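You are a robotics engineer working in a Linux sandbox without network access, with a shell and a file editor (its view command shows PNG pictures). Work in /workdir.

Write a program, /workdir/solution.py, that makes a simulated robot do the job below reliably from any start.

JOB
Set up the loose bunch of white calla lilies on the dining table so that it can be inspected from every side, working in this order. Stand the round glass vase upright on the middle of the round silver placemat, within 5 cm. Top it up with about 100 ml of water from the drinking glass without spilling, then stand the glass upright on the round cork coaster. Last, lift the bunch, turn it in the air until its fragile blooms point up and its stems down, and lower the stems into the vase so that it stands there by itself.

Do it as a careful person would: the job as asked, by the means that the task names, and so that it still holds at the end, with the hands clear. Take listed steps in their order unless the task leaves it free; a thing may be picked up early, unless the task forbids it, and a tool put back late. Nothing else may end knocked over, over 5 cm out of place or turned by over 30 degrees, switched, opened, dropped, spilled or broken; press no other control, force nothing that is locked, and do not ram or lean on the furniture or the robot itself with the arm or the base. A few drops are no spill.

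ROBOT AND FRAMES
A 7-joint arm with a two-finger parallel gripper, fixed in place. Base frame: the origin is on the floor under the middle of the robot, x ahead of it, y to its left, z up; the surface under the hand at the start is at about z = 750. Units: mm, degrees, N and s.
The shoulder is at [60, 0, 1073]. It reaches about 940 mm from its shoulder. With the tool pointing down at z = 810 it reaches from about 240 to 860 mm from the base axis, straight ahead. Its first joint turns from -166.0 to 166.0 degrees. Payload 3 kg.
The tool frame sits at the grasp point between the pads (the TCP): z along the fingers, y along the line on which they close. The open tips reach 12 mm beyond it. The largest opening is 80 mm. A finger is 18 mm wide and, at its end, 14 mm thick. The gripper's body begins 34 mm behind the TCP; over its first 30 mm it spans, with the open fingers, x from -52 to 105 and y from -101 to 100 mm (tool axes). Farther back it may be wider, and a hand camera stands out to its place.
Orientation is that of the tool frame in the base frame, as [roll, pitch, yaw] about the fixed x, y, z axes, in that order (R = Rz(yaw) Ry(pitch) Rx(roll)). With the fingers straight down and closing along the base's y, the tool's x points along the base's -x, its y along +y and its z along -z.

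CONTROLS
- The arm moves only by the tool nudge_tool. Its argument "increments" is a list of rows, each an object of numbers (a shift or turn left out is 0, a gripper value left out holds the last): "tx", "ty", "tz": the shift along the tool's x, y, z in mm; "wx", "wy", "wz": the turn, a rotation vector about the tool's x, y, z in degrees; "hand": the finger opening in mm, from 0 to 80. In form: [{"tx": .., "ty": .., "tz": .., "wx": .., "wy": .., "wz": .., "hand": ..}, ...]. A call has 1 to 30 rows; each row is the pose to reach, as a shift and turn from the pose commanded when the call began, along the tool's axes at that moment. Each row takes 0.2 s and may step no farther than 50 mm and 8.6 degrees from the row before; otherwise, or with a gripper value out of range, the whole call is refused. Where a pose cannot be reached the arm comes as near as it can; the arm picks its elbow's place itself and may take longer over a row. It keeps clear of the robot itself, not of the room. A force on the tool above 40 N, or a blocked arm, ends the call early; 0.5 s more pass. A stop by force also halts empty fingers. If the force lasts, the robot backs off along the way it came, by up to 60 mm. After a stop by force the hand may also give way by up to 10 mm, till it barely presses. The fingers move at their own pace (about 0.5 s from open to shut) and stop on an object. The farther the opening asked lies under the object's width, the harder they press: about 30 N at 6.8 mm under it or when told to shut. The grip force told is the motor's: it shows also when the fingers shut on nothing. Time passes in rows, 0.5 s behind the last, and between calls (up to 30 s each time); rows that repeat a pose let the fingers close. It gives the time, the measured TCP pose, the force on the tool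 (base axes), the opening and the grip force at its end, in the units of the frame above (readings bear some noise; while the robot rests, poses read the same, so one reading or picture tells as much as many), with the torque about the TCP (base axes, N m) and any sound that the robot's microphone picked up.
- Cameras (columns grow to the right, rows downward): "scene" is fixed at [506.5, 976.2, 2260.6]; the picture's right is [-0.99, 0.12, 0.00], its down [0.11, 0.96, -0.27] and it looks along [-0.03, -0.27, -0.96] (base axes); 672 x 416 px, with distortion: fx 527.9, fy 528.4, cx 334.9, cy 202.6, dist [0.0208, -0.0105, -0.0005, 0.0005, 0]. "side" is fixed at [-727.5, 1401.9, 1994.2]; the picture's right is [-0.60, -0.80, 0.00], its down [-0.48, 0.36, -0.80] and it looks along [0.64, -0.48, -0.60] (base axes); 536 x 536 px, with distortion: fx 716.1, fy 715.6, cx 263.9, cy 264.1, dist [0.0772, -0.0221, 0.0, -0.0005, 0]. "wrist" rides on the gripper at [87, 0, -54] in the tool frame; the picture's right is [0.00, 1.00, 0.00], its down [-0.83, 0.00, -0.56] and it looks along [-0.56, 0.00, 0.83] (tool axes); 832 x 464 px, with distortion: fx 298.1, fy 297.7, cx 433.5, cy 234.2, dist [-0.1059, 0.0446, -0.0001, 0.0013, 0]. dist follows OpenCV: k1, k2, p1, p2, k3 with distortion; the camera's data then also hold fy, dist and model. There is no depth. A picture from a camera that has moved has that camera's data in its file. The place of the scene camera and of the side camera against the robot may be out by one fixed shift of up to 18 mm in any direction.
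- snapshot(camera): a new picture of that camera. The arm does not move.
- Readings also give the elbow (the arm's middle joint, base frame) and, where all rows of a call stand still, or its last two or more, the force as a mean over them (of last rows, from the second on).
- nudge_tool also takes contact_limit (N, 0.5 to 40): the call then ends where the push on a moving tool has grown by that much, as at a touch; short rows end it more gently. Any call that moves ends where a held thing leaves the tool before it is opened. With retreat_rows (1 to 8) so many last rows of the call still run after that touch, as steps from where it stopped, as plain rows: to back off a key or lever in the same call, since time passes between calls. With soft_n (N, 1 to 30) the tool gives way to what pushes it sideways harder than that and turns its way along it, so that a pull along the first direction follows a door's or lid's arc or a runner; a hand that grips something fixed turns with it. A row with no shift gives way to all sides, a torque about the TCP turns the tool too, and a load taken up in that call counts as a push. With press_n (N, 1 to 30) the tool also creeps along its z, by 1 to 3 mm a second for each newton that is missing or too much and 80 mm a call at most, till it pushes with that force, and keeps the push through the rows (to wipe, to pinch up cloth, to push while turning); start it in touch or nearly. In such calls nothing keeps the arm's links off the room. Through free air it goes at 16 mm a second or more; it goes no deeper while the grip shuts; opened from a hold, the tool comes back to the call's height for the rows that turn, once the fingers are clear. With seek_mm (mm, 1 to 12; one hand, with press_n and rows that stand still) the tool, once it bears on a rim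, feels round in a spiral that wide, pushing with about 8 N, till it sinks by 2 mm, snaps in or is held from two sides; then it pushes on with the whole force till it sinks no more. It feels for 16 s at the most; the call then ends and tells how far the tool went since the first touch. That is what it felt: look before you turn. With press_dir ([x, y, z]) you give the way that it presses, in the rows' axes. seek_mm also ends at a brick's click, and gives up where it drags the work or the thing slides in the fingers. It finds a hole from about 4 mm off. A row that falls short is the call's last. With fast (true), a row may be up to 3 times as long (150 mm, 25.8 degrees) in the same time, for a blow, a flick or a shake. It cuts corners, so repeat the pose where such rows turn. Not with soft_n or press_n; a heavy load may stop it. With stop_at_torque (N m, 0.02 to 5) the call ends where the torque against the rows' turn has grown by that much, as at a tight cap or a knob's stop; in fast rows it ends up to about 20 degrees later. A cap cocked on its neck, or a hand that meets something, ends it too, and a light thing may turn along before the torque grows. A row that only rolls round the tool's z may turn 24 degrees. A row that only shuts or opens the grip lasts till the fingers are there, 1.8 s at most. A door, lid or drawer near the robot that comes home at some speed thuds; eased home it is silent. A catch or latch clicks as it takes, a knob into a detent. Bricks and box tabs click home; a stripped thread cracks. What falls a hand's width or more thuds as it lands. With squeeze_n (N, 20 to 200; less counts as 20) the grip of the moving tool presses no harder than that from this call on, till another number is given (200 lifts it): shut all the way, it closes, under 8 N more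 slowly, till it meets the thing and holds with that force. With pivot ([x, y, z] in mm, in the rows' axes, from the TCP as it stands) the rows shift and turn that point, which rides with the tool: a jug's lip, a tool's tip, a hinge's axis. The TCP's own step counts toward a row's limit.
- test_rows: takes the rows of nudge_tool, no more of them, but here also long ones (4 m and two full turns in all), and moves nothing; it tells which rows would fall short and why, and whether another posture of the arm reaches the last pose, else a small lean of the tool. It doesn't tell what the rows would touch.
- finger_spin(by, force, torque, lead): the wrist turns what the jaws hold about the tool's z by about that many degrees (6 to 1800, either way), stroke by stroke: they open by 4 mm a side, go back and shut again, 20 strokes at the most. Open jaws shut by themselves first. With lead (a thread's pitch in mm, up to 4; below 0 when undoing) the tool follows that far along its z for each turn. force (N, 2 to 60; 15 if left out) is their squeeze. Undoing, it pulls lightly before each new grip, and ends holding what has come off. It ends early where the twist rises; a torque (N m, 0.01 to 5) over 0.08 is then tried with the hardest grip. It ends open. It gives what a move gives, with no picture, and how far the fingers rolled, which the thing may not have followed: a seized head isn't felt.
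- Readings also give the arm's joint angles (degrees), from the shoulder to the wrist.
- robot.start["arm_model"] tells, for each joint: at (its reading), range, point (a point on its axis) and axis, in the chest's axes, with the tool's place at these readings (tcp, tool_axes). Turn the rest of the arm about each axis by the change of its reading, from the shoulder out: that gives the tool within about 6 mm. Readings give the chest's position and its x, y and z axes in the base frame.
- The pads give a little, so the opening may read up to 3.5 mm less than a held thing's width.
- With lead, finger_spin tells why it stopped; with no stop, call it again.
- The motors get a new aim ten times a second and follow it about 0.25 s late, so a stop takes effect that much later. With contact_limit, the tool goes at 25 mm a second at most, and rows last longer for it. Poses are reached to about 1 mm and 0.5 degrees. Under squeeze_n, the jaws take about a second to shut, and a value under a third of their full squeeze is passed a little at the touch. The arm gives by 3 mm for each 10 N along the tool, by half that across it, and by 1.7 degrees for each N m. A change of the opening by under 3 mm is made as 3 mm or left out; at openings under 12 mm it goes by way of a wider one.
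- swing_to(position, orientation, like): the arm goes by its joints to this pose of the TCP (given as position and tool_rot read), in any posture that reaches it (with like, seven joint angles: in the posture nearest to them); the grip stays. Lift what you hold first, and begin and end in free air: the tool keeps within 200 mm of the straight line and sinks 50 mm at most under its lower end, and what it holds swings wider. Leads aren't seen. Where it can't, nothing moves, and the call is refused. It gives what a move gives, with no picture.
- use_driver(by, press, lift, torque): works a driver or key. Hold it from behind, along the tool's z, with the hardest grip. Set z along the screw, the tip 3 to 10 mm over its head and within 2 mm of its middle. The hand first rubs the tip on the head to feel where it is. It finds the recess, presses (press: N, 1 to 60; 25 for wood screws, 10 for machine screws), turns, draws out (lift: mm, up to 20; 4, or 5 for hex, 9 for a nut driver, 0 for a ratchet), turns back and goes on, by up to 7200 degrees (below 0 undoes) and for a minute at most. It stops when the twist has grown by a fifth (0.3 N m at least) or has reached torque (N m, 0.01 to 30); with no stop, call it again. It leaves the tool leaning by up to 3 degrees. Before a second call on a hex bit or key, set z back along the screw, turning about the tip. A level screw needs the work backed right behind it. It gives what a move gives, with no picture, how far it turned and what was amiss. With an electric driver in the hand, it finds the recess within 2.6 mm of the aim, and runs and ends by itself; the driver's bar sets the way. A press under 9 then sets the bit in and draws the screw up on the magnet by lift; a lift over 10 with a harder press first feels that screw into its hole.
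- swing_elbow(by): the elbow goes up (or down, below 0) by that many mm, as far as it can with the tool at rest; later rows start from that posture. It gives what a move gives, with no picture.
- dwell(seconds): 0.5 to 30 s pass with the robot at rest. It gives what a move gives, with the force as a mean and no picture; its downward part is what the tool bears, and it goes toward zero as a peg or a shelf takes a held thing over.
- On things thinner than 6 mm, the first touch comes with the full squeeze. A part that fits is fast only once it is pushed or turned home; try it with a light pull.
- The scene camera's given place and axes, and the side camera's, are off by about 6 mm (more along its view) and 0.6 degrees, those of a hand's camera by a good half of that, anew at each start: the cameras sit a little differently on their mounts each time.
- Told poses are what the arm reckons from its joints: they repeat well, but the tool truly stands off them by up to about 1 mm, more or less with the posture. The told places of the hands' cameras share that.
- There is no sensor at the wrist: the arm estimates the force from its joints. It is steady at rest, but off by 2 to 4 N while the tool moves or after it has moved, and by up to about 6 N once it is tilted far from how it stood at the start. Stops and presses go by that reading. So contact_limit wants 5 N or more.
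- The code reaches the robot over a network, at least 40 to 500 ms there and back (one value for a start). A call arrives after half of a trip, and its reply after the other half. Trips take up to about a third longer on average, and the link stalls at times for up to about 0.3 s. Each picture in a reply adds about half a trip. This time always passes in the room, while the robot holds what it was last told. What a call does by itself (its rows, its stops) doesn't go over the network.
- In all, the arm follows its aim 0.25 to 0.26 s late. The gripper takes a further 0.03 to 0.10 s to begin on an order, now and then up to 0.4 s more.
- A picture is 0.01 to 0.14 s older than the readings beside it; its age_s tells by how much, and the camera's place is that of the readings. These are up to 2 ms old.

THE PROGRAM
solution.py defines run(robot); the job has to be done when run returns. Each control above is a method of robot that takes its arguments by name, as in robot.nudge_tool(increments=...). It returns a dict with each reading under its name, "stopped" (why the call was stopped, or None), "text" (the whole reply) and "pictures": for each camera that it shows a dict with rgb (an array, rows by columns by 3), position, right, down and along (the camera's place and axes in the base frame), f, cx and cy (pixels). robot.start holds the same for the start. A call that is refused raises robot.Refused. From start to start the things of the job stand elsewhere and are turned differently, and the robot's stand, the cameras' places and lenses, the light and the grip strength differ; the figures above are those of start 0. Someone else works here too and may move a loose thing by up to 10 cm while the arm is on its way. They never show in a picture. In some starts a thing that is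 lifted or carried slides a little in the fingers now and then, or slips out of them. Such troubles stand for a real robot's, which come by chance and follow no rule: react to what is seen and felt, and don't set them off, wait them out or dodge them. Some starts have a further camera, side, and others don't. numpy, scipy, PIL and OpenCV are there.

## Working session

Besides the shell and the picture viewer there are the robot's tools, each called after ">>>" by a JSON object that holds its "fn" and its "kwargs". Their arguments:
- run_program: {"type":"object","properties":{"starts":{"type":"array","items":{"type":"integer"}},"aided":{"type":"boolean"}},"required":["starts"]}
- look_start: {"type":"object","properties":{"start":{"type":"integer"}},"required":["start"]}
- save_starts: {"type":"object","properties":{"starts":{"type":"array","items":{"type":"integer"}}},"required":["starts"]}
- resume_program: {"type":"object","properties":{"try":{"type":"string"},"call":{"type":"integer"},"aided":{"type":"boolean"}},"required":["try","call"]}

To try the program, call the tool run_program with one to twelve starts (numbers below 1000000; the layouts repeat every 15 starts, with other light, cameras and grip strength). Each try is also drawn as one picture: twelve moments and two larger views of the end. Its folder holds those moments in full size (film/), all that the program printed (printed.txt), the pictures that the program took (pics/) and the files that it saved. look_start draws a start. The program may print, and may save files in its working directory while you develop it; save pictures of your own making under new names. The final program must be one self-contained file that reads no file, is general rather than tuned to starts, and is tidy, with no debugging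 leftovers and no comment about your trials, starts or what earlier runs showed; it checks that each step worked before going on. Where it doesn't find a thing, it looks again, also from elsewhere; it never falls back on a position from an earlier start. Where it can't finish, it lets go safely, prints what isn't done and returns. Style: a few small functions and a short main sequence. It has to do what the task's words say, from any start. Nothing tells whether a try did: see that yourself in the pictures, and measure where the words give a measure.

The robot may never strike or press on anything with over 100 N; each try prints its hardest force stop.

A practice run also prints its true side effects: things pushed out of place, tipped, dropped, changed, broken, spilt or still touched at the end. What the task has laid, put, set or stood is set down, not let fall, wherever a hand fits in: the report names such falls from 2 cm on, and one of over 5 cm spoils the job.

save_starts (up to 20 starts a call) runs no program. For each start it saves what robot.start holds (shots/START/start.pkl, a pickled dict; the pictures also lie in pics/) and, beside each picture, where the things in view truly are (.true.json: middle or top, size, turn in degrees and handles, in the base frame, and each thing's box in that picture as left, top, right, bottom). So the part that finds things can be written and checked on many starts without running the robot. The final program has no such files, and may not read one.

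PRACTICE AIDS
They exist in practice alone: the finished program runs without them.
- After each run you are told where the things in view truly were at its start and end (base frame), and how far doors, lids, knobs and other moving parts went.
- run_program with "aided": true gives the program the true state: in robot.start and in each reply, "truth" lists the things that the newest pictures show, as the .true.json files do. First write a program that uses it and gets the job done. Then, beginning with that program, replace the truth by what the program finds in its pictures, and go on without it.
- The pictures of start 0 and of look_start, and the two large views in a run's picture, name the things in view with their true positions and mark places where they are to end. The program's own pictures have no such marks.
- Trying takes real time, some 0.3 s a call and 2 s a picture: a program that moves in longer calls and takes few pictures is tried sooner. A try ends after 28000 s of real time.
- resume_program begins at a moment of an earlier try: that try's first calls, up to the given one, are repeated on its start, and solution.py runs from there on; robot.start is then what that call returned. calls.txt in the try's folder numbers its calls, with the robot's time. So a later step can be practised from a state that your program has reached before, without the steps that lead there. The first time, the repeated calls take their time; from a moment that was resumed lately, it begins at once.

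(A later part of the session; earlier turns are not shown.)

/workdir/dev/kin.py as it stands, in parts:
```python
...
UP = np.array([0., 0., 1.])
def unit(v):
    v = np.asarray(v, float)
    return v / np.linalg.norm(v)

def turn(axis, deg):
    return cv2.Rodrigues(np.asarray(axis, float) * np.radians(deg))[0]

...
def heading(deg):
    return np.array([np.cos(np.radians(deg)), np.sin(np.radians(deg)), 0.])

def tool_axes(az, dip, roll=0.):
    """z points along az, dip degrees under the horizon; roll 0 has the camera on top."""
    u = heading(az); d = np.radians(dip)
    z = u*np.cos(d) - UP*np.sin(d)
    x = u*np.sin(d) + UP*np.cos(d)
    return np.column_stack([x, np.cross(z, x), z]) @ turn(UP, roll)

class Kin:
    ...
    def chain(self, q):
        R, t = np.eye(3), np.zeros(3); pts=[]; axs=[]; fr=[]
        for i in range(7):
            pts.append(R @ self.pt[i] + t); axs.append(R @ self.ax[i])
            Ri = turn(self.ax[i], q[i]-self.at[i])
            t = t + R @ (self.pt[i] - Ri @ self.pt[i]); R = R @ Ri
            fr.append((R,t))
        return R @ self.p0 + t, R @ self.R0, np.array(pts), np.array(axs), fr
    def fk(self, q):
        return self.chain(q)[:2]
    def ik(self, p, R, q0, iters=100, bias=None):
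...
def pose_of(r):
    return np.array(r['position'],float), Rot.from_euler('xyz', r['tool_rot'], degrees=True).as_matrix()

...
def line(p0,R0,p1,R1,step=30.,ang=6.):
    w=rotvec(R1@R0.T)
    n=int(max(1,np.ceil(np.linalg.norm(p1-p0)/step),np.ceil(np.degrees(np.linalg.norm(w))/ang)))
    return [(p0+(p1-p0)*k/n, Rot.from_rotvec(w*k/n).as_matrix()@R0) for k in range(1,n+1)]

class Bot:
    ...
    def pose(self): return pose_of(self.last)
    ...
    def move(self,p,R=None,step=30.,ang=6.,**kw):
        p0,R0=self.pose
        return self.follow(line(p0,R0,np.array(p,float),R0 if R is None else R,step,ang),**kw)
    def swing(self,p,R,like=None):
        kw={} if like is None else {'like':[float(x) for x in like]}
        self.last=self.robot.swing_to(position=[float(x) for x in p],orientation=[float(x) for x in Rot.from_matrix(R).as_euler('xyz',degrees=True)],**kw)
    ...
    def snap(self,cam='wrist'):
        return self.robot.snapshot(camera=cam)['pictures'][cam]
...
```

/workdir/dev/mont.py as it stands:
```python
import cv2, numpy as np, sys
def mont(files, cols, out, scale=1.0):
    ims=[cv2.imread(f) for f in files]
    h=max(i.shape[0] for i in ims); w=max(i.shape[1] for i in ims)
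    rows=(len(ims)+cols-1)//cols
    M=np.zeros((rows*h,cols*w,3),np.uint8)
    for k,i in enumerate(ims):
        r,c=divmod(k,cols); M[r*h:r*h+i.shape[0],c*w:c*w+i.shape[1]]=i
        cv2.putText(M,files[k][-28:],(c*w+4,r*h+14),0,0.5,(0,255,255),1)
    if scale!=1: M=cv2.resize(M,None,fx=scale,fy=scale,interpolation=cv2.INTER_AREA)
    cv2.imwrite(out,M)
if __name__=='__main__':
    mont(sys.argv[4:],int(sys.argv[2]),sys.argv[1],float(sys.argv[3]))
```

```bash
cd /workdir; ls runs/002_start0 runs/002_start0/*/ | head -60; cat runs/002_start0/printed.txt | cut -c1-400 | head -80; head -20 runs/002_start0/calls.txt | cut -c1-200
```

```text
runs/002_start0:
calls.txt
film
film.png
pics
printed.txt
solution.py

runs/002_start0/film/:
00_0s.png
01_6s.png
02_11s.png
03_11s.png
04_18s.png
05_25s.png
06_31s.png
07_38s.png
08_45s.png
09_45s.png
10_51s.png
11_51s.png

runs/002_start0/pics/:
000_scene.json
000_scene.png
000_side.json
000_side.png
000_wrist.json
000_wrist.png
002_wrist.json
002_wrist.png
['stopped', 'text', 'time', 'position', 'tool_rot', 'force', 'moment', 'finger_gap', 'grip_force', 'joint angles', 'elbow', 'chest position', 'chest axes', 'truth', 'pictures', 'arm_model']
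['Refused', '__class__', '__delattr__', '__dict__', '__dir__', '__doc__', '__eq__', '__firstlineno__', '__format__', '__ge__', '__getattr__', '__getattribute__', '__getstate__', '__gt__', '__hash__', '__init__', '__init_subclass__', '__le__', '__lt__', '__module__', '__ne__', '__new__', '__reduce__', '__reduce_ex__', '__repr__', '__setattr__', '__sizeof__', '__static_attributes__', '__str__', '__s
time: 1.0
position: [431.9, 294.6, 1187.5]
tool_rot: [180.0, 0.1, -180.0]
force: [1.2, 0.0, -0.2]
moment: [-0.07, -0.06, 0.04]
finger_gap: 80.0
grip_force: 0.0
joint angles: [36.2, -15.8, 1.9, 118.6, 0.5, 77.1, 38.0]
elbow: [53.0, -2.0, 1400.0]
joints allow a turn about the tool's z of: [80.0, -250.0]
chest position: [0.2, 0.3, 1073.0]
chest axes: [[1.0, 0.0, -0.0001], [0.0, 1.0, -0.0001], [0.0001, 0.0001, 1.0]]
['stopped', 'text', 'time', 'position', 'tool_rot', 'force', 'moment', 'finger_gap', 'grip_force', 'joint angles', 'elbow', "joints allow a turn about the tool's z of", 'chest position', 'chest axes', 'truth', 'pictures'] []
real 1.1103925704956055
taken
['stopped', 'text', 'taken', 'truth', 'pictures']
real 1.5237400531768799
{'stopped': None, 'text': 'would fall short: row 2 (row 2: the arm is stretched; short by 402.0 mm and 0.0 degrees; no clear posture reaches the last pose from here)', 'would fall short': 'row 2 (row 2: the arm is stretched; short by 402.0 mm and 0.0 degrees; no clear posture reaches the last pose from here)', 'truth': [{'name': 'glass vase', 'centre': [310.0, 500.0, 805.0], 'size': [151.0, 151.0,
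dwell t 3.7 p [431.8, 294.5, 1187.3] rot [180.0, 0.0, -180.0] q [36.2, -15.8, 1.9, 118.6, 0.5, 77.1, 38.0] F [1.0, -0.2, 0.2] M [-0.05, -0.1, 0.03] gap 80.0 0.1
dwell t 6.3 p [431.8, 294.5, 1187.3] rot [180.0, 0.0, -180.0] q [36.2, -15.8, 1.9, 118.6, 0.5, 77.1, 38.0] F [1.1, -0.1, 0.2] M [-0.06, -0.07, 0.03] gap 80.0 0.0
dwell t 8.8 p [431.8, 294.5, 1187.3] rot [180.0, 0.0, -180.0] q [36.2, -15.8, 1.9, 118.6, 0.5, 77.2, 38.0] F [1.1, -0.1, 0.1] M [-0.07, -0.07, 0.03] gap 80.0 0.0
dwell t 11.4 p [431.8, 294.5, 1187.3] rot [180.0, 0.0, -180.0] q [36.2, -15.8, 1.9, 118.6, 0.5, 77.2, 38.0] F [1.1, -0.1, 0.1] M [-0.06, -0.08, 0.04] gap 80.0 0.2
time: 11.4
position: [431.8, 294.5, 1187.3]
tool_rot: [180.0, 0.0, -180.0]
force: [1.1, -0.1, 0.1]
mean force: [1.07, -0.14, 0.18]
moment: [-0.06, -0.08, 0.04]
finger_gap: 80.0
grip_force: 0.2
joint angles: [36.2, -15.8, 1.9, 118.6, 0.5, 77.2, 38.0]
elbow: [53.0, -2.0, 1400.0]
chest position: [0.1, 0.2, 1073.0]
chest axes: [[1.0, 0.0, 0.0], [0.0, 1.0, 0.0], [0.0, 0.0, 1.0]]
[0, 0, 20] t 12.2 p [431.8, 294.5, 1208.4] rot [180.0, 0.1, 179.9] q [36.1, -15.7, 2.0, 115.6, 0.5, 80.1, 38.0] F [2.0, -0.5, 0.7] M [-0.09, 0.01, 0.09] gap 80.0 0.0
   dwell t 14.7 p [431.7, 294.5, 1208.1] rot [180.0, 0.0, 179.9] q [36.1, -15.7, 2.0, 115.6, 0.5, 80.1, 38.0] F [1.9, -0.5, 0.7] M [-0.11, 0.0, 0.08] gap 80.0 0.1
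[0, 0, -20] t 15.5 p [431.5, 294.5, 1188.3] rot [180.0, 0.0, 179.9] q [36.0, -15.8, 2.1, 118.5, 0.6, 77.3, 38.0] F [0.7, 1.1, -0.1] M [-0.25, -0.01, -0.03] gap 80.0 0.0
   dwell t 18.1 p [431.5, 294.5, 1188.4] rot [180.0, 0.0, -180.0] q [36.0, -15.8, 2.1, 118.5, 0.6, 77.3, 38.0] F [0.9, 1.2, -0.4] M [-0.27, -0.01, -0.01] gap 80.0 0.1
[0, 0, 20] t 18.8 p [431.6, 294.4, 1208.3] rot [180.0, 0.0, 179.9] q [35.8, -15.8, 2.2, 115.6, 0.6, 80.1, 37.9] F [1.1, 0.7, -1.0] M [-0.32, -0.04, -0.04] gap 80.0 0.0
   dwell t 21.4 p [431.5, 294.4, 1208.1] rot [180.0, 0.0, -180.0] q [35.8, -15.8, 2.2, 115.6, 0.6, 80.1, 37.9] F [1.0, 0.8, -0.7] M [-0.34, -0.05, -0.04] gap 80.0 0.0
[0, 0, -20] t 22.2 p [432.0, 294.6, 1187.5] rot [180.0, 0.0, 179.9] q [35.7, -15.8, 2.4, 118.6, 0.6, 77.2, 37.9] F [0.2, -1.0, -0.1] M [-0.05, -0.14, 0.06] gap 80.0 0.0
   dwell t 24.7 p [431.9, 294.5, 1187.6] rot [180.0, 0.0, -180.0] q [35.7, -15.8, 2.4, 118.6, 0.6, 77.2, 37.9] F [0.1, -1.1, -0.2] M [-0.05, -0.15, 0.05] gap 80.0 0.0
[20, 0, 0] t 25.5 p [451.8, 294.1, 1188.3] rot [180.0, 0.0, -180.0] q [35.0, -13.0, 1.7, 115.7, 0.4, 77.4, 36.6] F [0.7, -0.1, 0.0] M [0.06, -0.1, -0.08] gap 80.0 0.1
   dwell t 28.1 p [451.6, 294.0, 1188.1] rot [180.0, 0.0, -180.0] q [35.0, -13.1, 1.7, 115.8, 0.3, 77.3, 36.6] F [0.5, -0.1, 0.4] M [0.03, -0.12, -0.07] gap 80.0 0.0
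[-20, 0, 0] t 28.9 p [432.2, 294.6, 1186.9] rot [180.0, 0.1, 179.9] q [35.4, -15.8, 2.6, 118.7, 0.6, 77.0, 37.9] F [0.4, 0.6, -0.6] M [-0.15, -0.22, 0.02] gap 80.0 0.1
   dwell t 31.4 p [432.2, 294.5, 1187.4] rot [180.0, 0.0, 179.9] q [35.4, -15.7, 2.6, 118.6, 0.7, 77.1, 37.8] F [0.3, 0.0, -0.6] M [-0.1, -0.28, 0.04] gap 80.0 0.0
[0, 0, 20] t 32.2 p [432.1, 294.5, 1208.3] rot [180.0, 0.0, -180.0] q [35.3, -15.7, 2.7, 115.5, 0.7, 80.1, 37.8] F [1.7, -0.3, 1.2] M [-0.09, -0.02, -0.09] gap 80.0 0.1
   dwell t 34.8 p [432.1, 294.5, 1208.0] rot [180.0, 0.0, 179.9] q [35.3, -15.7, 2.7, 115.6, 0.7, 80.1, 37.8] F [1.6, -0.3, 1.3] M [-0.09, -0.04, -0.09] gap 80.0 0.0
[0, 0, 20] t 35.5 p [431.9, 294.2, 1228.0] rot [180.0, 0.0, -180.0] q [35.2, -15.5, 2.8, 112.5, 0.7, 83.0, 37.8] F [0.7, -0.1, -0.8] M [-0.1, -0.27, 0.07] gap 80.0 0.1
   dwell t 38.1 p [432.0, 294.2, 1227.8] rot [180.0, 0.0, 179.9] q [35.2, -15.5, 2.8, 112.5, 0.7, 83.0, 37.8] F [0.7, -0.1, -0.8] M [-0.1, -0.27, 0.07] gap 80.0 0.1
[0, 0, 3] t 38.9 p [431.9, 294.1, 1230.8] rot [180.0, 0.0, 179.9] q [35.1, -15.5, 2.8, 112.0, 0.7, 83.5, 37.8] F [0.5, -0.7, -1.4] M [-0.21, -0.3, -0.02] gap 80.0 0.0
   dwell t 41.4 p [431.9, 294.1, 1230.6] rot [180.0, 0.0, 179.9] q [35.1, -15.5, 2.8, 112.0, 0.7, 83.5, 37.8] F [0.5, -0.7, -1.4] M [-0.22, -0.28, -0.02] gap 80.0 0.0
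[0, 0, -3] t 42.2 p [432.0, 294.2, 1228.1] rot [180.0, 0.0, 179.9] q [35.1, -15.5, 2.8, 112.4, 0.7, 83.1, 37.8] F [0.5, -0.6, -1.1] M [-0.24, -0.25, -0.04] gap 80.0 0.2
   dwell t 44.8 p [432.0, 294.2, 1228.3] rot [180.0, 0.0, 179.9] q [35.1, -15.5, 2.8, 112.4, 0.7, 83.1, 37.8] F [0.5, -0.6, -1.2] M [-0.27, -0.26, -0.03] gap 80.0 0.1
moved t 48.5 p [99.8, 449.7, 1199.5] rot [-179.8, -0.1, -89.9] q [63.4, -20.9, 18.3, 120.5, 6.3, 79.5, -10.8] F [1.1, -1.0, 0.6] M [0.04, -0.05, -0.01] gap 80.0 0.0
(array([  99.56675818,  450.19164228, 1199.74718666]), array([[ 3.33942940e-03, -9.99986186e-01,  4.05898211e-03],
       [-9.99994039e-01, -3.34296296e-03, -8.64080391e-04],
       [ 8.77637482e-04, -4.05607238e-03, -9.99991389e-01]]))
moved t 51.3 p [99.6, 500.1, 1149.7] rot [179.8, 60.1, -90.2] q [115.9, -25.1, -20.6, 156.3, 37.5, -16.9, -40.3] F [1.3, -0.9, 0.0] M [0.06, -0.25, 0.35] gap 80.0 0.0
(array([  99.16550321,  500.31561332, 1149.4425328 ]), array([[ 3.42992182e-04, -9.99994222e-01, -3.38207629e-03],
       [-4.99356168e-01, -3.10149448e-03,  8.66391250e-01],
       [-8.66396733e-01,  1.39169523e-03, -4.99354347e-01]]))
Traceback (most recent call last):
  File "solution.py", line 123, in run
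    b.swing([100,550,1100],tool_axes(90,0,0)); b.say('swung'); print(b.last['text']); print(b.kin.fk(b.q))
    ~~~~~~~^^^^^^^^^^^^^^^^^^^^^^^^^^^^^^^^^^
  File "solution.py", line 98, in swing
    self.last=self.robot.swing_to(position=[float(x) for x in p],orientation=[float(x) for x in Rot.from_matrix(R).as_euler('xyz',degrees=True)],**kw)
              ~~~~~~~~~~~~~~~~~~~^^^^^^^^^^^^^^^^^^^^^^^^^^^^^^^^^^^^^^^^^^^^^^^^^^^^^^^^^^^^^^^^^^^^^^^^^^^^^^^^^^^^^^^^^^^^^^^^^^^^^^^^^^^^^^^^^^^^^
1 1.0 s nudge_tool
2 1.0 s snapshot
3 1.1 s test_rows
4 3.7 s dwell
5 6.3 s dwell
6 8.8 s dwell
7 11.4 s dwell
8 12.2 s nudge_tool
9 14.7 s dwell
10 15.5 s nudge_tool
11 18.1 s dwell
12 18.8 s nudge_tool
13 21.4 s dwell
14 22.2 s nudge_tool
15 24.7 s dwell
16 25.5 s nudge_tool
17 28.1 s dwell
18 28.9 s nudge_tool
19 31.4 s dwell
20 32.2 s nudge_tool
```

```bash
cd /workdir; cat > dev/cam.py <<'E'
class Cam:
    def __init__(self, pic):
        self.rgb = pic.get('rgb')
        self.pos = np.array(pic['position'], float)
        self.R = np.array([pic['right'], pic['down'], pic['along']], float)
        self.K = np.array([[pic['f'],0,pic['cx']],[0,pic.get('fy',pic['f']),pic['cy']],[0,0,1.]])
        self.dist = np.array(pic.get('dist',np.zeros(5)),float)
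    def project(self, P):
        c = (np.asarray(P,float) - self.pos) @ self.R.T
        z = np.maximum(c[...,2],1e-3)
        x, y = np.clip(c[...,0]/z,-3,3), np.clip(c[...,1]/z,-3,3)
        k1,k2,p1,p2,k3 = self.dist
        r2 = x*x+y*y; g = 1+r2*(k1+r2*(k2+r2*k3))
        u = self.K[0,0]*(x*g+2*p1*x*y+p2*(r2+2*x*x))+self.K[0,2]
        v = self.K[1,1]*(y*g+p1*(r2+2*y*y)+2*p2*x*y)+self.K[1,2]
        bad = (c[...,2]<5)|(r2>4)
        return np.stack([np.where(bad,-1e4,u),np.where(bad,-1e4,v)],-1)
    def rays(self, uv):
        n = cv2.undistortPointsIter(np.asarray(uv,float).reshape(-1,1,2), self.K, self.dist,None,None,(3,40,1e-8)).reshape(-1,2)
        return np.c_[n,np.ones(len(n))] @ self.R
    def on_plane(self, uv, z):
        d = self.rays(uv)
        return self.pos + d*((z-self.pos[2])/d[:,2])[:,None]
E
cat > dev/body.py <<'E'
def arm_spheres(kin,q):
    p,R,pts,ax,_=kin.chain(q)
    S=[]
    def cap(a,b,r,n):
        for t in np.linspace(0,1,n): S.append(np.r_[a+(b-a)*t,r])
    cap(pts[1],pts[2],62,5)
    cap(pts[3]-60*ax[3],pts[3]+60*ax[3],58,3)
    w=pts[4]; f=ax[4]; s=-ax[5]
    cap(w-340*f,w-220*f,60,3)
    cap(w-180*f+50*s,w-60*f+90*s,42,4)
    cap(w,w+82*s,52,3)
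    z=R[:,2]
    cap(pts[6]-145*z,pts[6]-40*z,48,4)
    return np.array(S)
E
cat > dev/common.py <<'E'
import json,pickle,glob,os
exec(open('/workdir/dev/kin.py').read()); exec(open('/workdir/dev/cam.py').read()); exec(open('/workdir/dev/body.py').read())
def start(i): return pickle.load(open(f'/workdir/shots/{i}/start.pkl','rb'))
def truth(i):
    T={}
    for c in ('scene','side','wrist'):
        f=f'/workdir/shots/{i}/pics/000_{c}.true.json'
        if os.path.exists(f):
            for t in json.load(open(f))['things']:
                if 'centre' in t: T[t['name']]=t
    return T
def load(f):
    d=json.load(open(f[:-4]+'.json')); d['rgb']=cv2.imread(f)[...,::-1].copy(); return d
E
cat > dev/ov.py <<'E'
exec(open('dev/common.py').read())
out=[]
for i,c in ((0,'side'),(2,'scene'),(4,'scene'),(6,'side'),(13,'side'),(10,'side')):
    s=start(i); k=Kin(s); cam=Cam(s['pictures'][c]); S=arm_spheres(k,s['joint angles'])
    p,R=pose_of(s)
    c0=cam.project(p-R[:,2]*150); sc=2.2; M=np.array([[sc,0,260-sc*c0[0]],[0,sc,260-sc*c0[1]]])
    im=cv2.warpAffine(cam.rgb[...,::-1],M,(520,520),flags=cv2.INTER_CUBIC)
    pr=lambda P:(cam.project(P)@M[:,:2].T+M[:,2]).astype(int)
    for x in S:
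        r=x[3]*cam.K[0,0]/((x[:3]-cam.pos)@cam.R[2])*sc
        cv2.circle(im,tuple(map(int,pr(x[:3]))),int(r),(0,200,0),1)
    for z in (-34,-64):
        B=np.array([[-52,-101,z],[105,-101,z],[105,101,z],[-52,101,z]])@R.T+p
        cv2.polylines(im,[pr(B)],True,(0,0,255),1)
    out.append(im)
cv2.imwrite('dev/ov.png',np.vstack([np.hstack(out[:3]),np.hstack(out[3:])]))
E
python3 dev/ov.py
```

```text
(no output)
```

View /workdir/dev/ov.png

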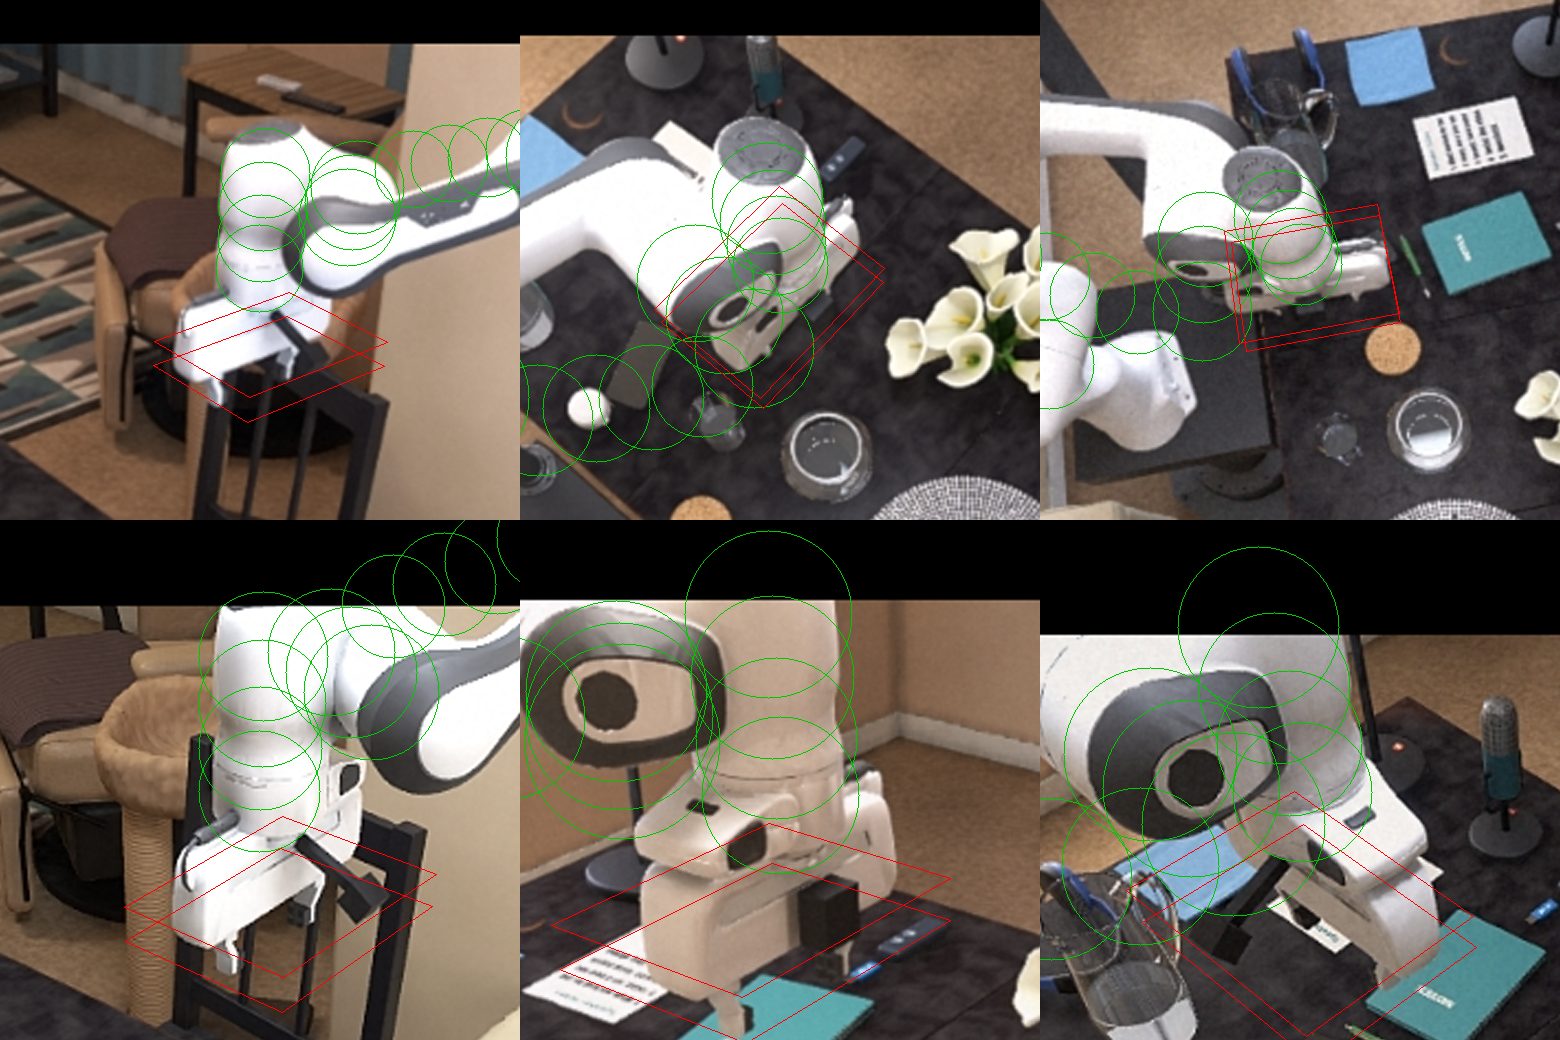

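```bash
cd /workdir; sed -i 's/s=-ax\[5\]/s=ax[5]/' dev/body.py; cat > dev/e2.py <<'E'
def hand_pts(p,R):
    P=[[x,y,z] for x in (-30,30) for y in (-100,-50,0,50,100) for z in (-34,-100)]+[[105,y,z] for y in(-25,25) for z in(-34,-75)]+[[-52,0,-34],[0,50,12],[0,-50,12]]
    return np.array(P)@R.T+p
def clear(kin,q,T):
    p,R=kin.fk(q)
    S=np.vstack([arm_spheres(kin,q),np.c_[hand_pts(p,R),np.zeros(27)]])
    d=(S[:,2]-S[:,3]-750).min()-10
    for n,t in T.items():
        if 'size' not in t or t['foot_top_z'][1]<770: continue
        c=np.array(t['centre']); r=max(t['size'][:2])/2; top=t['foot_top_z'][1]
        dr=np.hypot(*(S[:,:2]-c[:2]).T)-r; dz=S[:,2]-top
        d=min(d,(np.hypot(np.maximum(dr,0),np.maximum(dz,0))-S[:,3]).min())
    return d
def cam_pose(eye,target,roll):
    v=unit(target-eye); az=np.degrees(np.arctan2(v[1],v[0])); dip=np.degrees(np.arcsin(-v[2]))
    R=tool_axes(az,dip+(34 if roll==180 else -34),roll)
    return eye-R@[87,0,-54],R
def sim(kin,q,poses,T):
    m=1e9
    for p,R in poses:
        q=kin.ik(p,R,q,30)
        if q is None: return None,-1
        m=min(m,clear(kin,q,T))
    return q,m
def view(b,eye,target,T,rng):
    best=None
    for roll in (180,):
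        p,R=cam_pose(eye,target,roll); hi=np.r_[p[:2],1220]
        for k in range(12):
            az=np.degrees(np.arctan2(p[1],p[0]-60))
            q0=np.array([az,0,0,110,0,70,0])+rng.normal(size=7)*[30,20,30,10,50,30,70]
            q=b.kin.ik(hi,R,np.clip(q0,b.kin.lo,b.kin.hi),60)
            if q is None: continue
            q1,m=sim(b.kin,q,line(hi,R,p,R,60),T)
            if q1 is None or m<25: continue
            sc=min(m,60)+min(np.minimum(q1-b.kin.lo,b.kin.hi-q1).min(),25)-0.1*np.abs(q-b.q).max()-0.2*abs(q[2])
            if best is None or sc>best[0]: best=(sc,q,p,R,hi)
    if best is None: return False
    _,q,p,R,hi=best
    try: b.swing(hi,R,q)
    except b.robot.Refused as e:
        print('refused',e); return False
    dq=np.abs(b.q-q).max()
    b.move(p,R,step=45); b.last=b.robot.dwell(seconds=0.5); b.snap(); print('view',np.round(eye),'dq',round(dq,1),'err',np.round(np.linalg.norm(b.pose[0]-p),1))
    b.move(hi,R,step=45)
    return True
def run(robot):
    b=Bot(robot); rng=np.random.default_rng(0)
    T={t['name']:t for t in robot.start['truth'] if 'centre' in t}
    c=np.array(T['calla lily bunch']['centre']); yaw=T['calla lily bunch']['yaw']
    lap=np.array(T['round placemat']['centre'])+turn(UP,yaw+90)@[290,250,0]
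    T['laptop']={'centre':lap,'size':[420,420,230],'foot_top_z':[750,980]}
    b.move(np.r_[b.pose[0][:2],1220])
    for az in range(0,360,20):
        for h,d in ((860,400),(1050,400)):
            if h>1000 and az%40: continue
            view(b,np.r_[c[:2],h]+d*heading(az),np.r_[c[:2],900],T,rng)
E
cat dev/kin.py dev/body.py dev/e2.py > solution.py
```

```text
(no output)
```

>>> {"fn": "run_program", "kwargs": {"starts": [12,14], "aided": true}}

```text
start 12: the program ran to its end; ended at 42 s after 29 calls; force stops 0; side effects: none; picture: runs/003_start12/film.png
truly, at the start (base frame, mm): glass vase middle [750.0, 160.0, 805.0], turned 0.0 degrees; round placemat middle [766.0, 466.0, 751.0], turned 0.0 degrees; drinking glass middle [944.0, -27.0, 805.0], turned 171.0 degrees; cork coaster middle [828.0, -59.0, 753.0], turned -165.0 degrees; calla lily bunch middle [408.0, 249.0, 903.0], turned 0.0 degrees; glass vase top [750.0, 160.0, 757.0], turned 0.0 degrees; microphone head middle [320.0, -350.0, 892.0], turned to 0.0 degrees (shut 0.0, open 60.0); clicker next button middle [330.0, -200.0, 768.0], slid to -0.0 (shut 0.0, open 2.0); clicker back button middle [306.0, -200.0, 768.0], slid to -0.0 (shut 0.0, open 2.0); USB stick middle [400.0, -200.0, 754.0], turned 0.0 degrees; slide clicker middle [300.0, -200.0, 759.0], turned 0.0 degrees; notebook middle [570.0, -190.0, 756.0], turned -80.0 degrees; desk microphone middle [320.0, -350.0, 813.0], turned 0.0 degrees; microphone mute button middle [286.0, -370.0, 767.0], slid to -0.0 (shut 0.0, open 2.0)
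truly, at the end (base frame, mm): glass vase middle [750.0, 160.0, 805.0], turned 0.0 degrees; round placemat middle [766.0, 466.0, 751.0], turned 0.0 degrees; drinking glass middle [944.0, -27.0, 805.0], turned 171.0 degrees; cork coaster middle [828.0, -59.0, 753.0], turned -165.0 degrees; calla lily bunch middle [408.0, 249.0, 903.0], turned 0.0 degrees; glass vase top [750.0, 160.0, 757.0], turned 0.0 degrees
truly, parts that move: microphone head turns from 0 (shut) to 60 (open) degrees: 0 at the start, 0 to 0 on the way, 0 at the end; clicker next button slides from 0 (shut) to 2 (open) mm: -0 at the start, -0 to -0 on the way, -0 at the end; clicker back button slides from 0 (shut) to 2 (open) mm: -0 at the start, -0 to -0 on the way, -0 at the end; microphone mute button slides from 0 (shut) to 2 (open) mm: -0 at the start, -0 to -0 on the way, -0 at the end; dial turns from 0 (shut) to 355 (open) degrees: 0 at the start, 0 to 0 on the way, 0 at the end
refused it found no way there; nothing moved
refused it found no way there; nothing moved
refused it found no way there; nothing moved
view [ 339. -145.  860.] dq 1.1 err 0.4
view [ 477. -145.  860.] dq 0.7 err 0.4
view [ 477. -145. 1050.] dq 2.1 err 0.4
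view [608. -97. 860.] dq 2.3 err 0.2
view [ 714.   -8. 1050.] dq 0.6 err 1.7

start 14: the program ran to its end; ended at 50 s after 28 calls; force stops 0; side effects: none; picture: runs/003_start14/film.png
truly, at the start (base frame, mm): glass vase middle [160.0, 500.0, 805.0], turned -90.0 degrees; round placemat middle [466.0, 484.0, 751.0], turned -90.0 degrees; drinking glass middle [151.0, 372.0, 805.0], turned -176.0 degrees; cork coaster middle [29.0, 334.0, 753.0], turned 156.0 degrees; calla lily bunch middle [249.0, 842.0, 903.0], turned -90.0 degrees; glass vase top [160.0, 500.0, 757.0], turned -90.0 degrees
truly, at the end (base frame, mm): glass vase middle [160.0, 500.0, 805.0], turned -90.0 degrees; round placemat middle [466.0, 484.0, 751.0], turned -90.0 degrees; drinking glass middle [151.0, 372.0, 805.0], turned -176.0 degrees; cork coaster middle [29.0, 334.0, 753.0], turned 156.0 degrees; calla lily bunch middle [249.0, 842.0, 903.0], turned -90.0 degrees; glass vase top [160.0, 500.0, 757.0], turned -90.0 degrees
truly, parts that move: clicker next button slides from 0 (shut) to 2 (open) mm: -0 at the start, -0 to -0 on the way, -0 at the end; clicker back button slides from 0 (shut) to 2 (open) mm: -0 at the start, -0 to -0 on the way, -0 at the end; microphone head turns from 0 (shut) to 60 (open) degrees: 0 at the start, 0 to 0 on the way, 0 at the end; escape key slides from 0 (shut) to 2 (open) mm: -0 at the start, -0 to -0 on the way, -0 at the end; grave key slides from 0 (shut) to 2 (open) mm: -0 at the start, -0 to -0 on the way, -0 at the end; dim key slides from 0 (shut) to 2 (open) mm: -0 at the start, -0 to -0 on the way, -0 at the end; 1 key slides from 0 (shut) to 2 (open) mm: -0 at the start, -0 to -0 on the way,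 -0 at the end; bright key slides from 0 (shut) to 2 (open) mm: -0 at the start, -0 to -0 on the way, -0 at the end
refused it found no way there; nothing moved
view [-127.  705. 1050.] dq 1.8 err 0.7
refused it found no way there; nothing moved
view [  49.  496. 1050.] dq 3.9 err 1.4
view [318. 448. 860.] dq 1.2 err 0.6
view [ 318.  448. 1050.] dq 4.1 err 0.4
view [449. 496. 860.] dq 3.9 err 2.1
```

```bash
cd /workdir; ls runs/003_start12/pics runs/003_start14/pics | grep png; python3 dev/mont.py dev/m.png 2 1 $(ls runs/003_start12/pics/0*wrist.png | grep -v 000_) $(ls runs/003_start14/pics/0*wrist.png | grep -v 000_); python3 -c "
import cv2; m=cv2.imread('/workdir/dev/m.png'); cv2.imwrite('/workdir/dev/m.png',m[::-1,::-1])"
```

```text
000_scene.png
000_side.png
000_wrist.png
009_wrist.png
016_wrist.png
022_wrist.png
028_wrist.png
034_wrist.png
000_scene.png
000_side.png
000_wrist.png
007_wrist.png
015_wrist.png
021_wrist.png
028_wrist.png
034_wrist.png
```

View /workdir/dev/m.png

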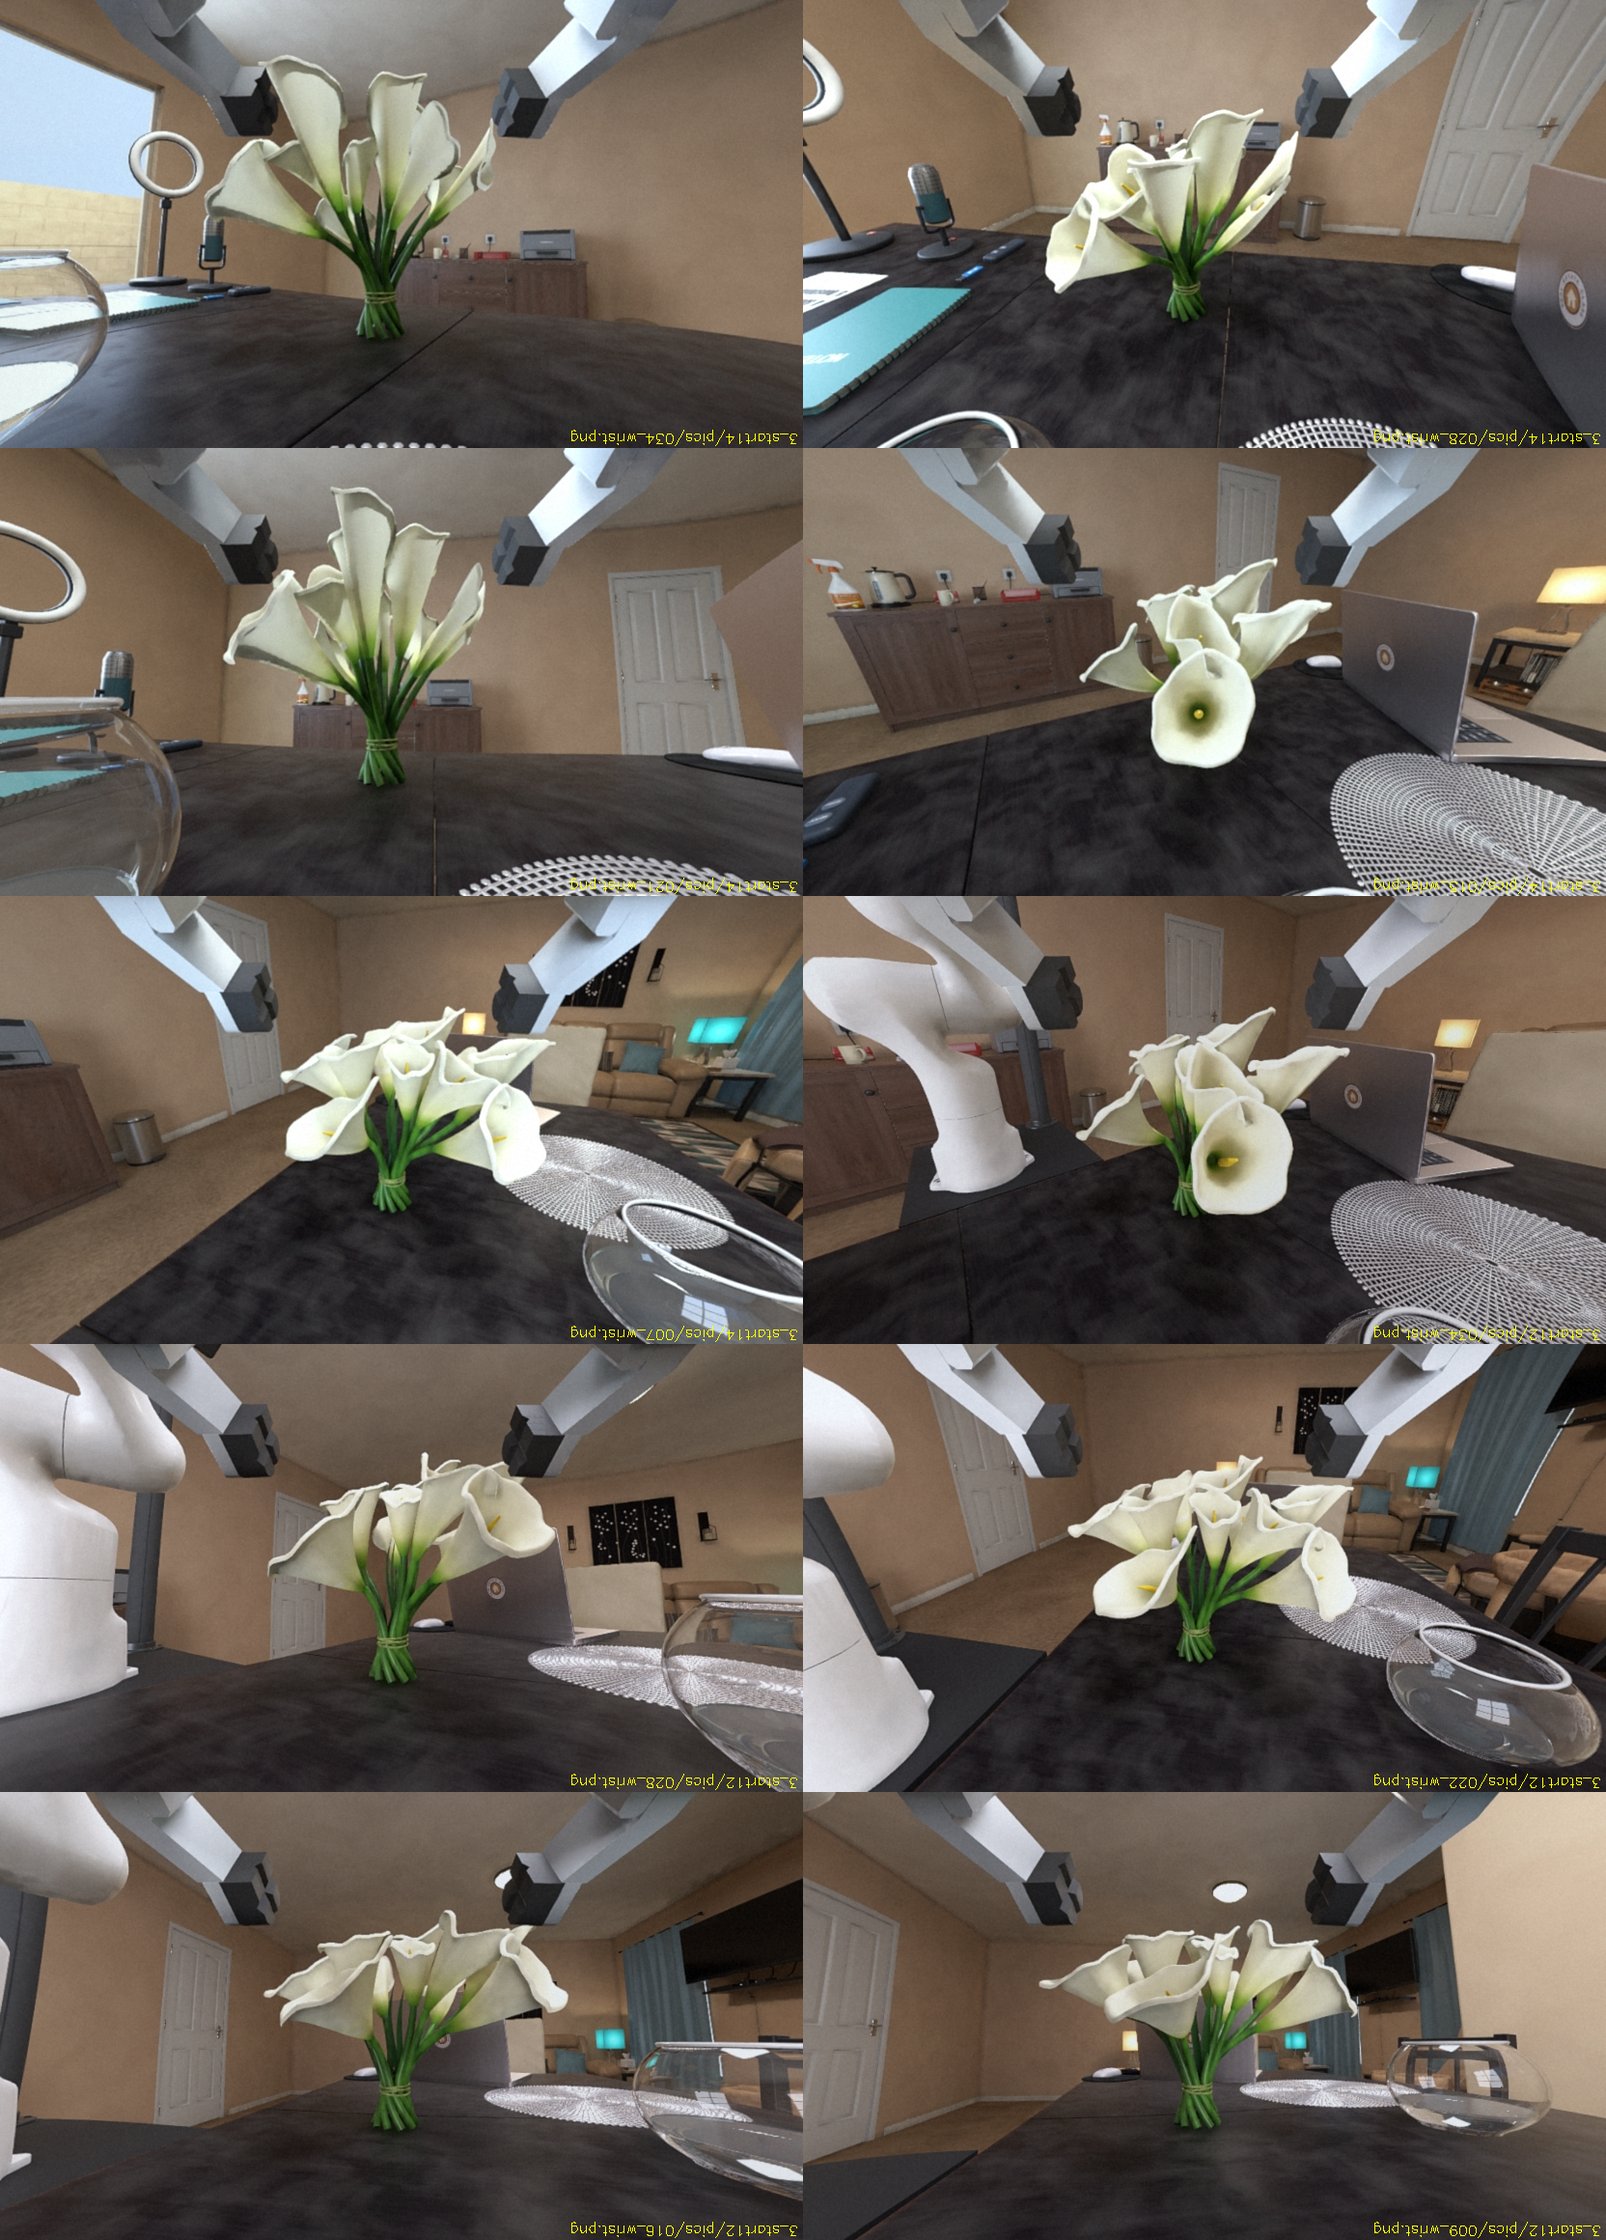

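```bash
cd /workdir; cat >> dev/common.py <<'E'
def rect(cam,c,w=130,z0=740,z1=980,s=2.0,grid=20,gamma=0.7):
    u=unit(np.r_[c[:2]-cam.pos[:2],0]); r=np.cross(u,UP)
    xs=np.arange(-w,w,1/s); zs=np.arange(z1,z0,-1/s)
    P=np.r_[c[:2],0]+xs[None,:,None]*r+zs[:,None,None]*UP
    uv=cam.project(P).astype(np.float32)
    im=cv2.remap(cam.rgb[...,::-1],uv[...,0],uv[...,1],cv2.INTER_CUBIC)
    im=(255*(im/255.)**gamma).astype(np.uint8); g=im.copy()
    if grid:
      for x in range(-int(w//grid)*grid,int(w),grid):
        cv2.line(g,(int((x+w)*s),0),(int((x+w)*s),g.shape[0]),(0,0,255) if x==0 else (255,255,0),1)
      for z in range(750,int(z1),grid):
        cv2.line(g,(0,int((z1-z)*s)),(g.shape[1],int((z1-z)*s)),(255,255,0),1); cv2.putText(im,str(z-750),(0,int((z1-z)*s)),0,0.4,(0,255,255));cv2.putText(g,str(z-750),(0,int((z1-z)*s)),0,0.4,(0,255,255))
    return cv2.addWeighted(im,0.7,g,0.3,0)
def tile(ims,cols):
    h=max(i.shape[0] for i in ims); w=max(i.shape[1] for i in ims)
    M=np.zeros((((len(ims)+cols-1)//cols)*h,cols*w,3),np.uint8)
    for k,i in enumerate(ims):
        r,c=divmod(k,cols); M[r*h:r*h+i.shape[0],c*w:c*w+i.shape[1]]=i if i.ndim==3 else i[...,None]
    return M
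E
cat > dev/b1.py <<'E'
exec(open('dev/common.py').read())
from scipy import ndimage as ndi
V=[(12,f) for f in sorted(glob.glob('runs/003_start12/pics/0*wrist.png'))[1:]]+[(14,f) for f in sorted(glob.glob('runs/003_start14/pics/0*wrist.png'))[1:]]
# bring cameras into the bunch frame (yaw 0, origin box centre)
cams=[]
for i,f in V:
    t=truth(i)['calla lily bunch']; c=np.r_[t['centre'][:2],0]; Q=turn(UP,-t['yaw'])
    cam=Cam(load(f)); cam.pos=Q@(cam.pos-c); cam.R=cam.R@Q.T; cams.append(cam)
def green(cam):
    a=cam.rgb.astype(float); return ((a[...,1]>1.15*a[...,0]+2)&(a[...,1]>1.25*a[...,2]+2))
g=np.arange(-100,100,2.); X,Y=np.meshgrid(g,g,indexing='ij')
for z in (765,780,805):
    sc=0
    for cam in cams:
        uv=cam.project(np.stack([X,Y,X*0+z],-1)).astype(np.float32)
        sc=sc+cv2.remap(cv2.GaussianBlur(green(cam).astype(np.float32),(0,0),2),uv[...,0],uv[...,1],1)
    m=sc>sc.max()*0.8; print(z,X[m].mean(),Y[m].mean(),sc.max())
    if z==780: c=np.array([X[m].mean(),Y[m].mean(),0])
ims=[]
for cam in cams:
    if cam.pos[2]<900:
        im=rect(cam,c,w=150,z1=1000,s=1.8); d=cam.pos-c; cv2.putText(im,'az %d'%np.degrees(np.arctan2(d[1],d[0])),(200,20),0,0.6,(0,0,255),2); ims.append(im)
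cv2.imwrite('dev/m.png',tile(ims,3))
E
python3 dev/b1.py
```

```text
765 13.557575757575757 -0.19393939393939394 8.996066
780 14.455958549222798 -1.305699481865285 8.969951
805 9.846846846846846 -0.8108108108108109 8.433959
```

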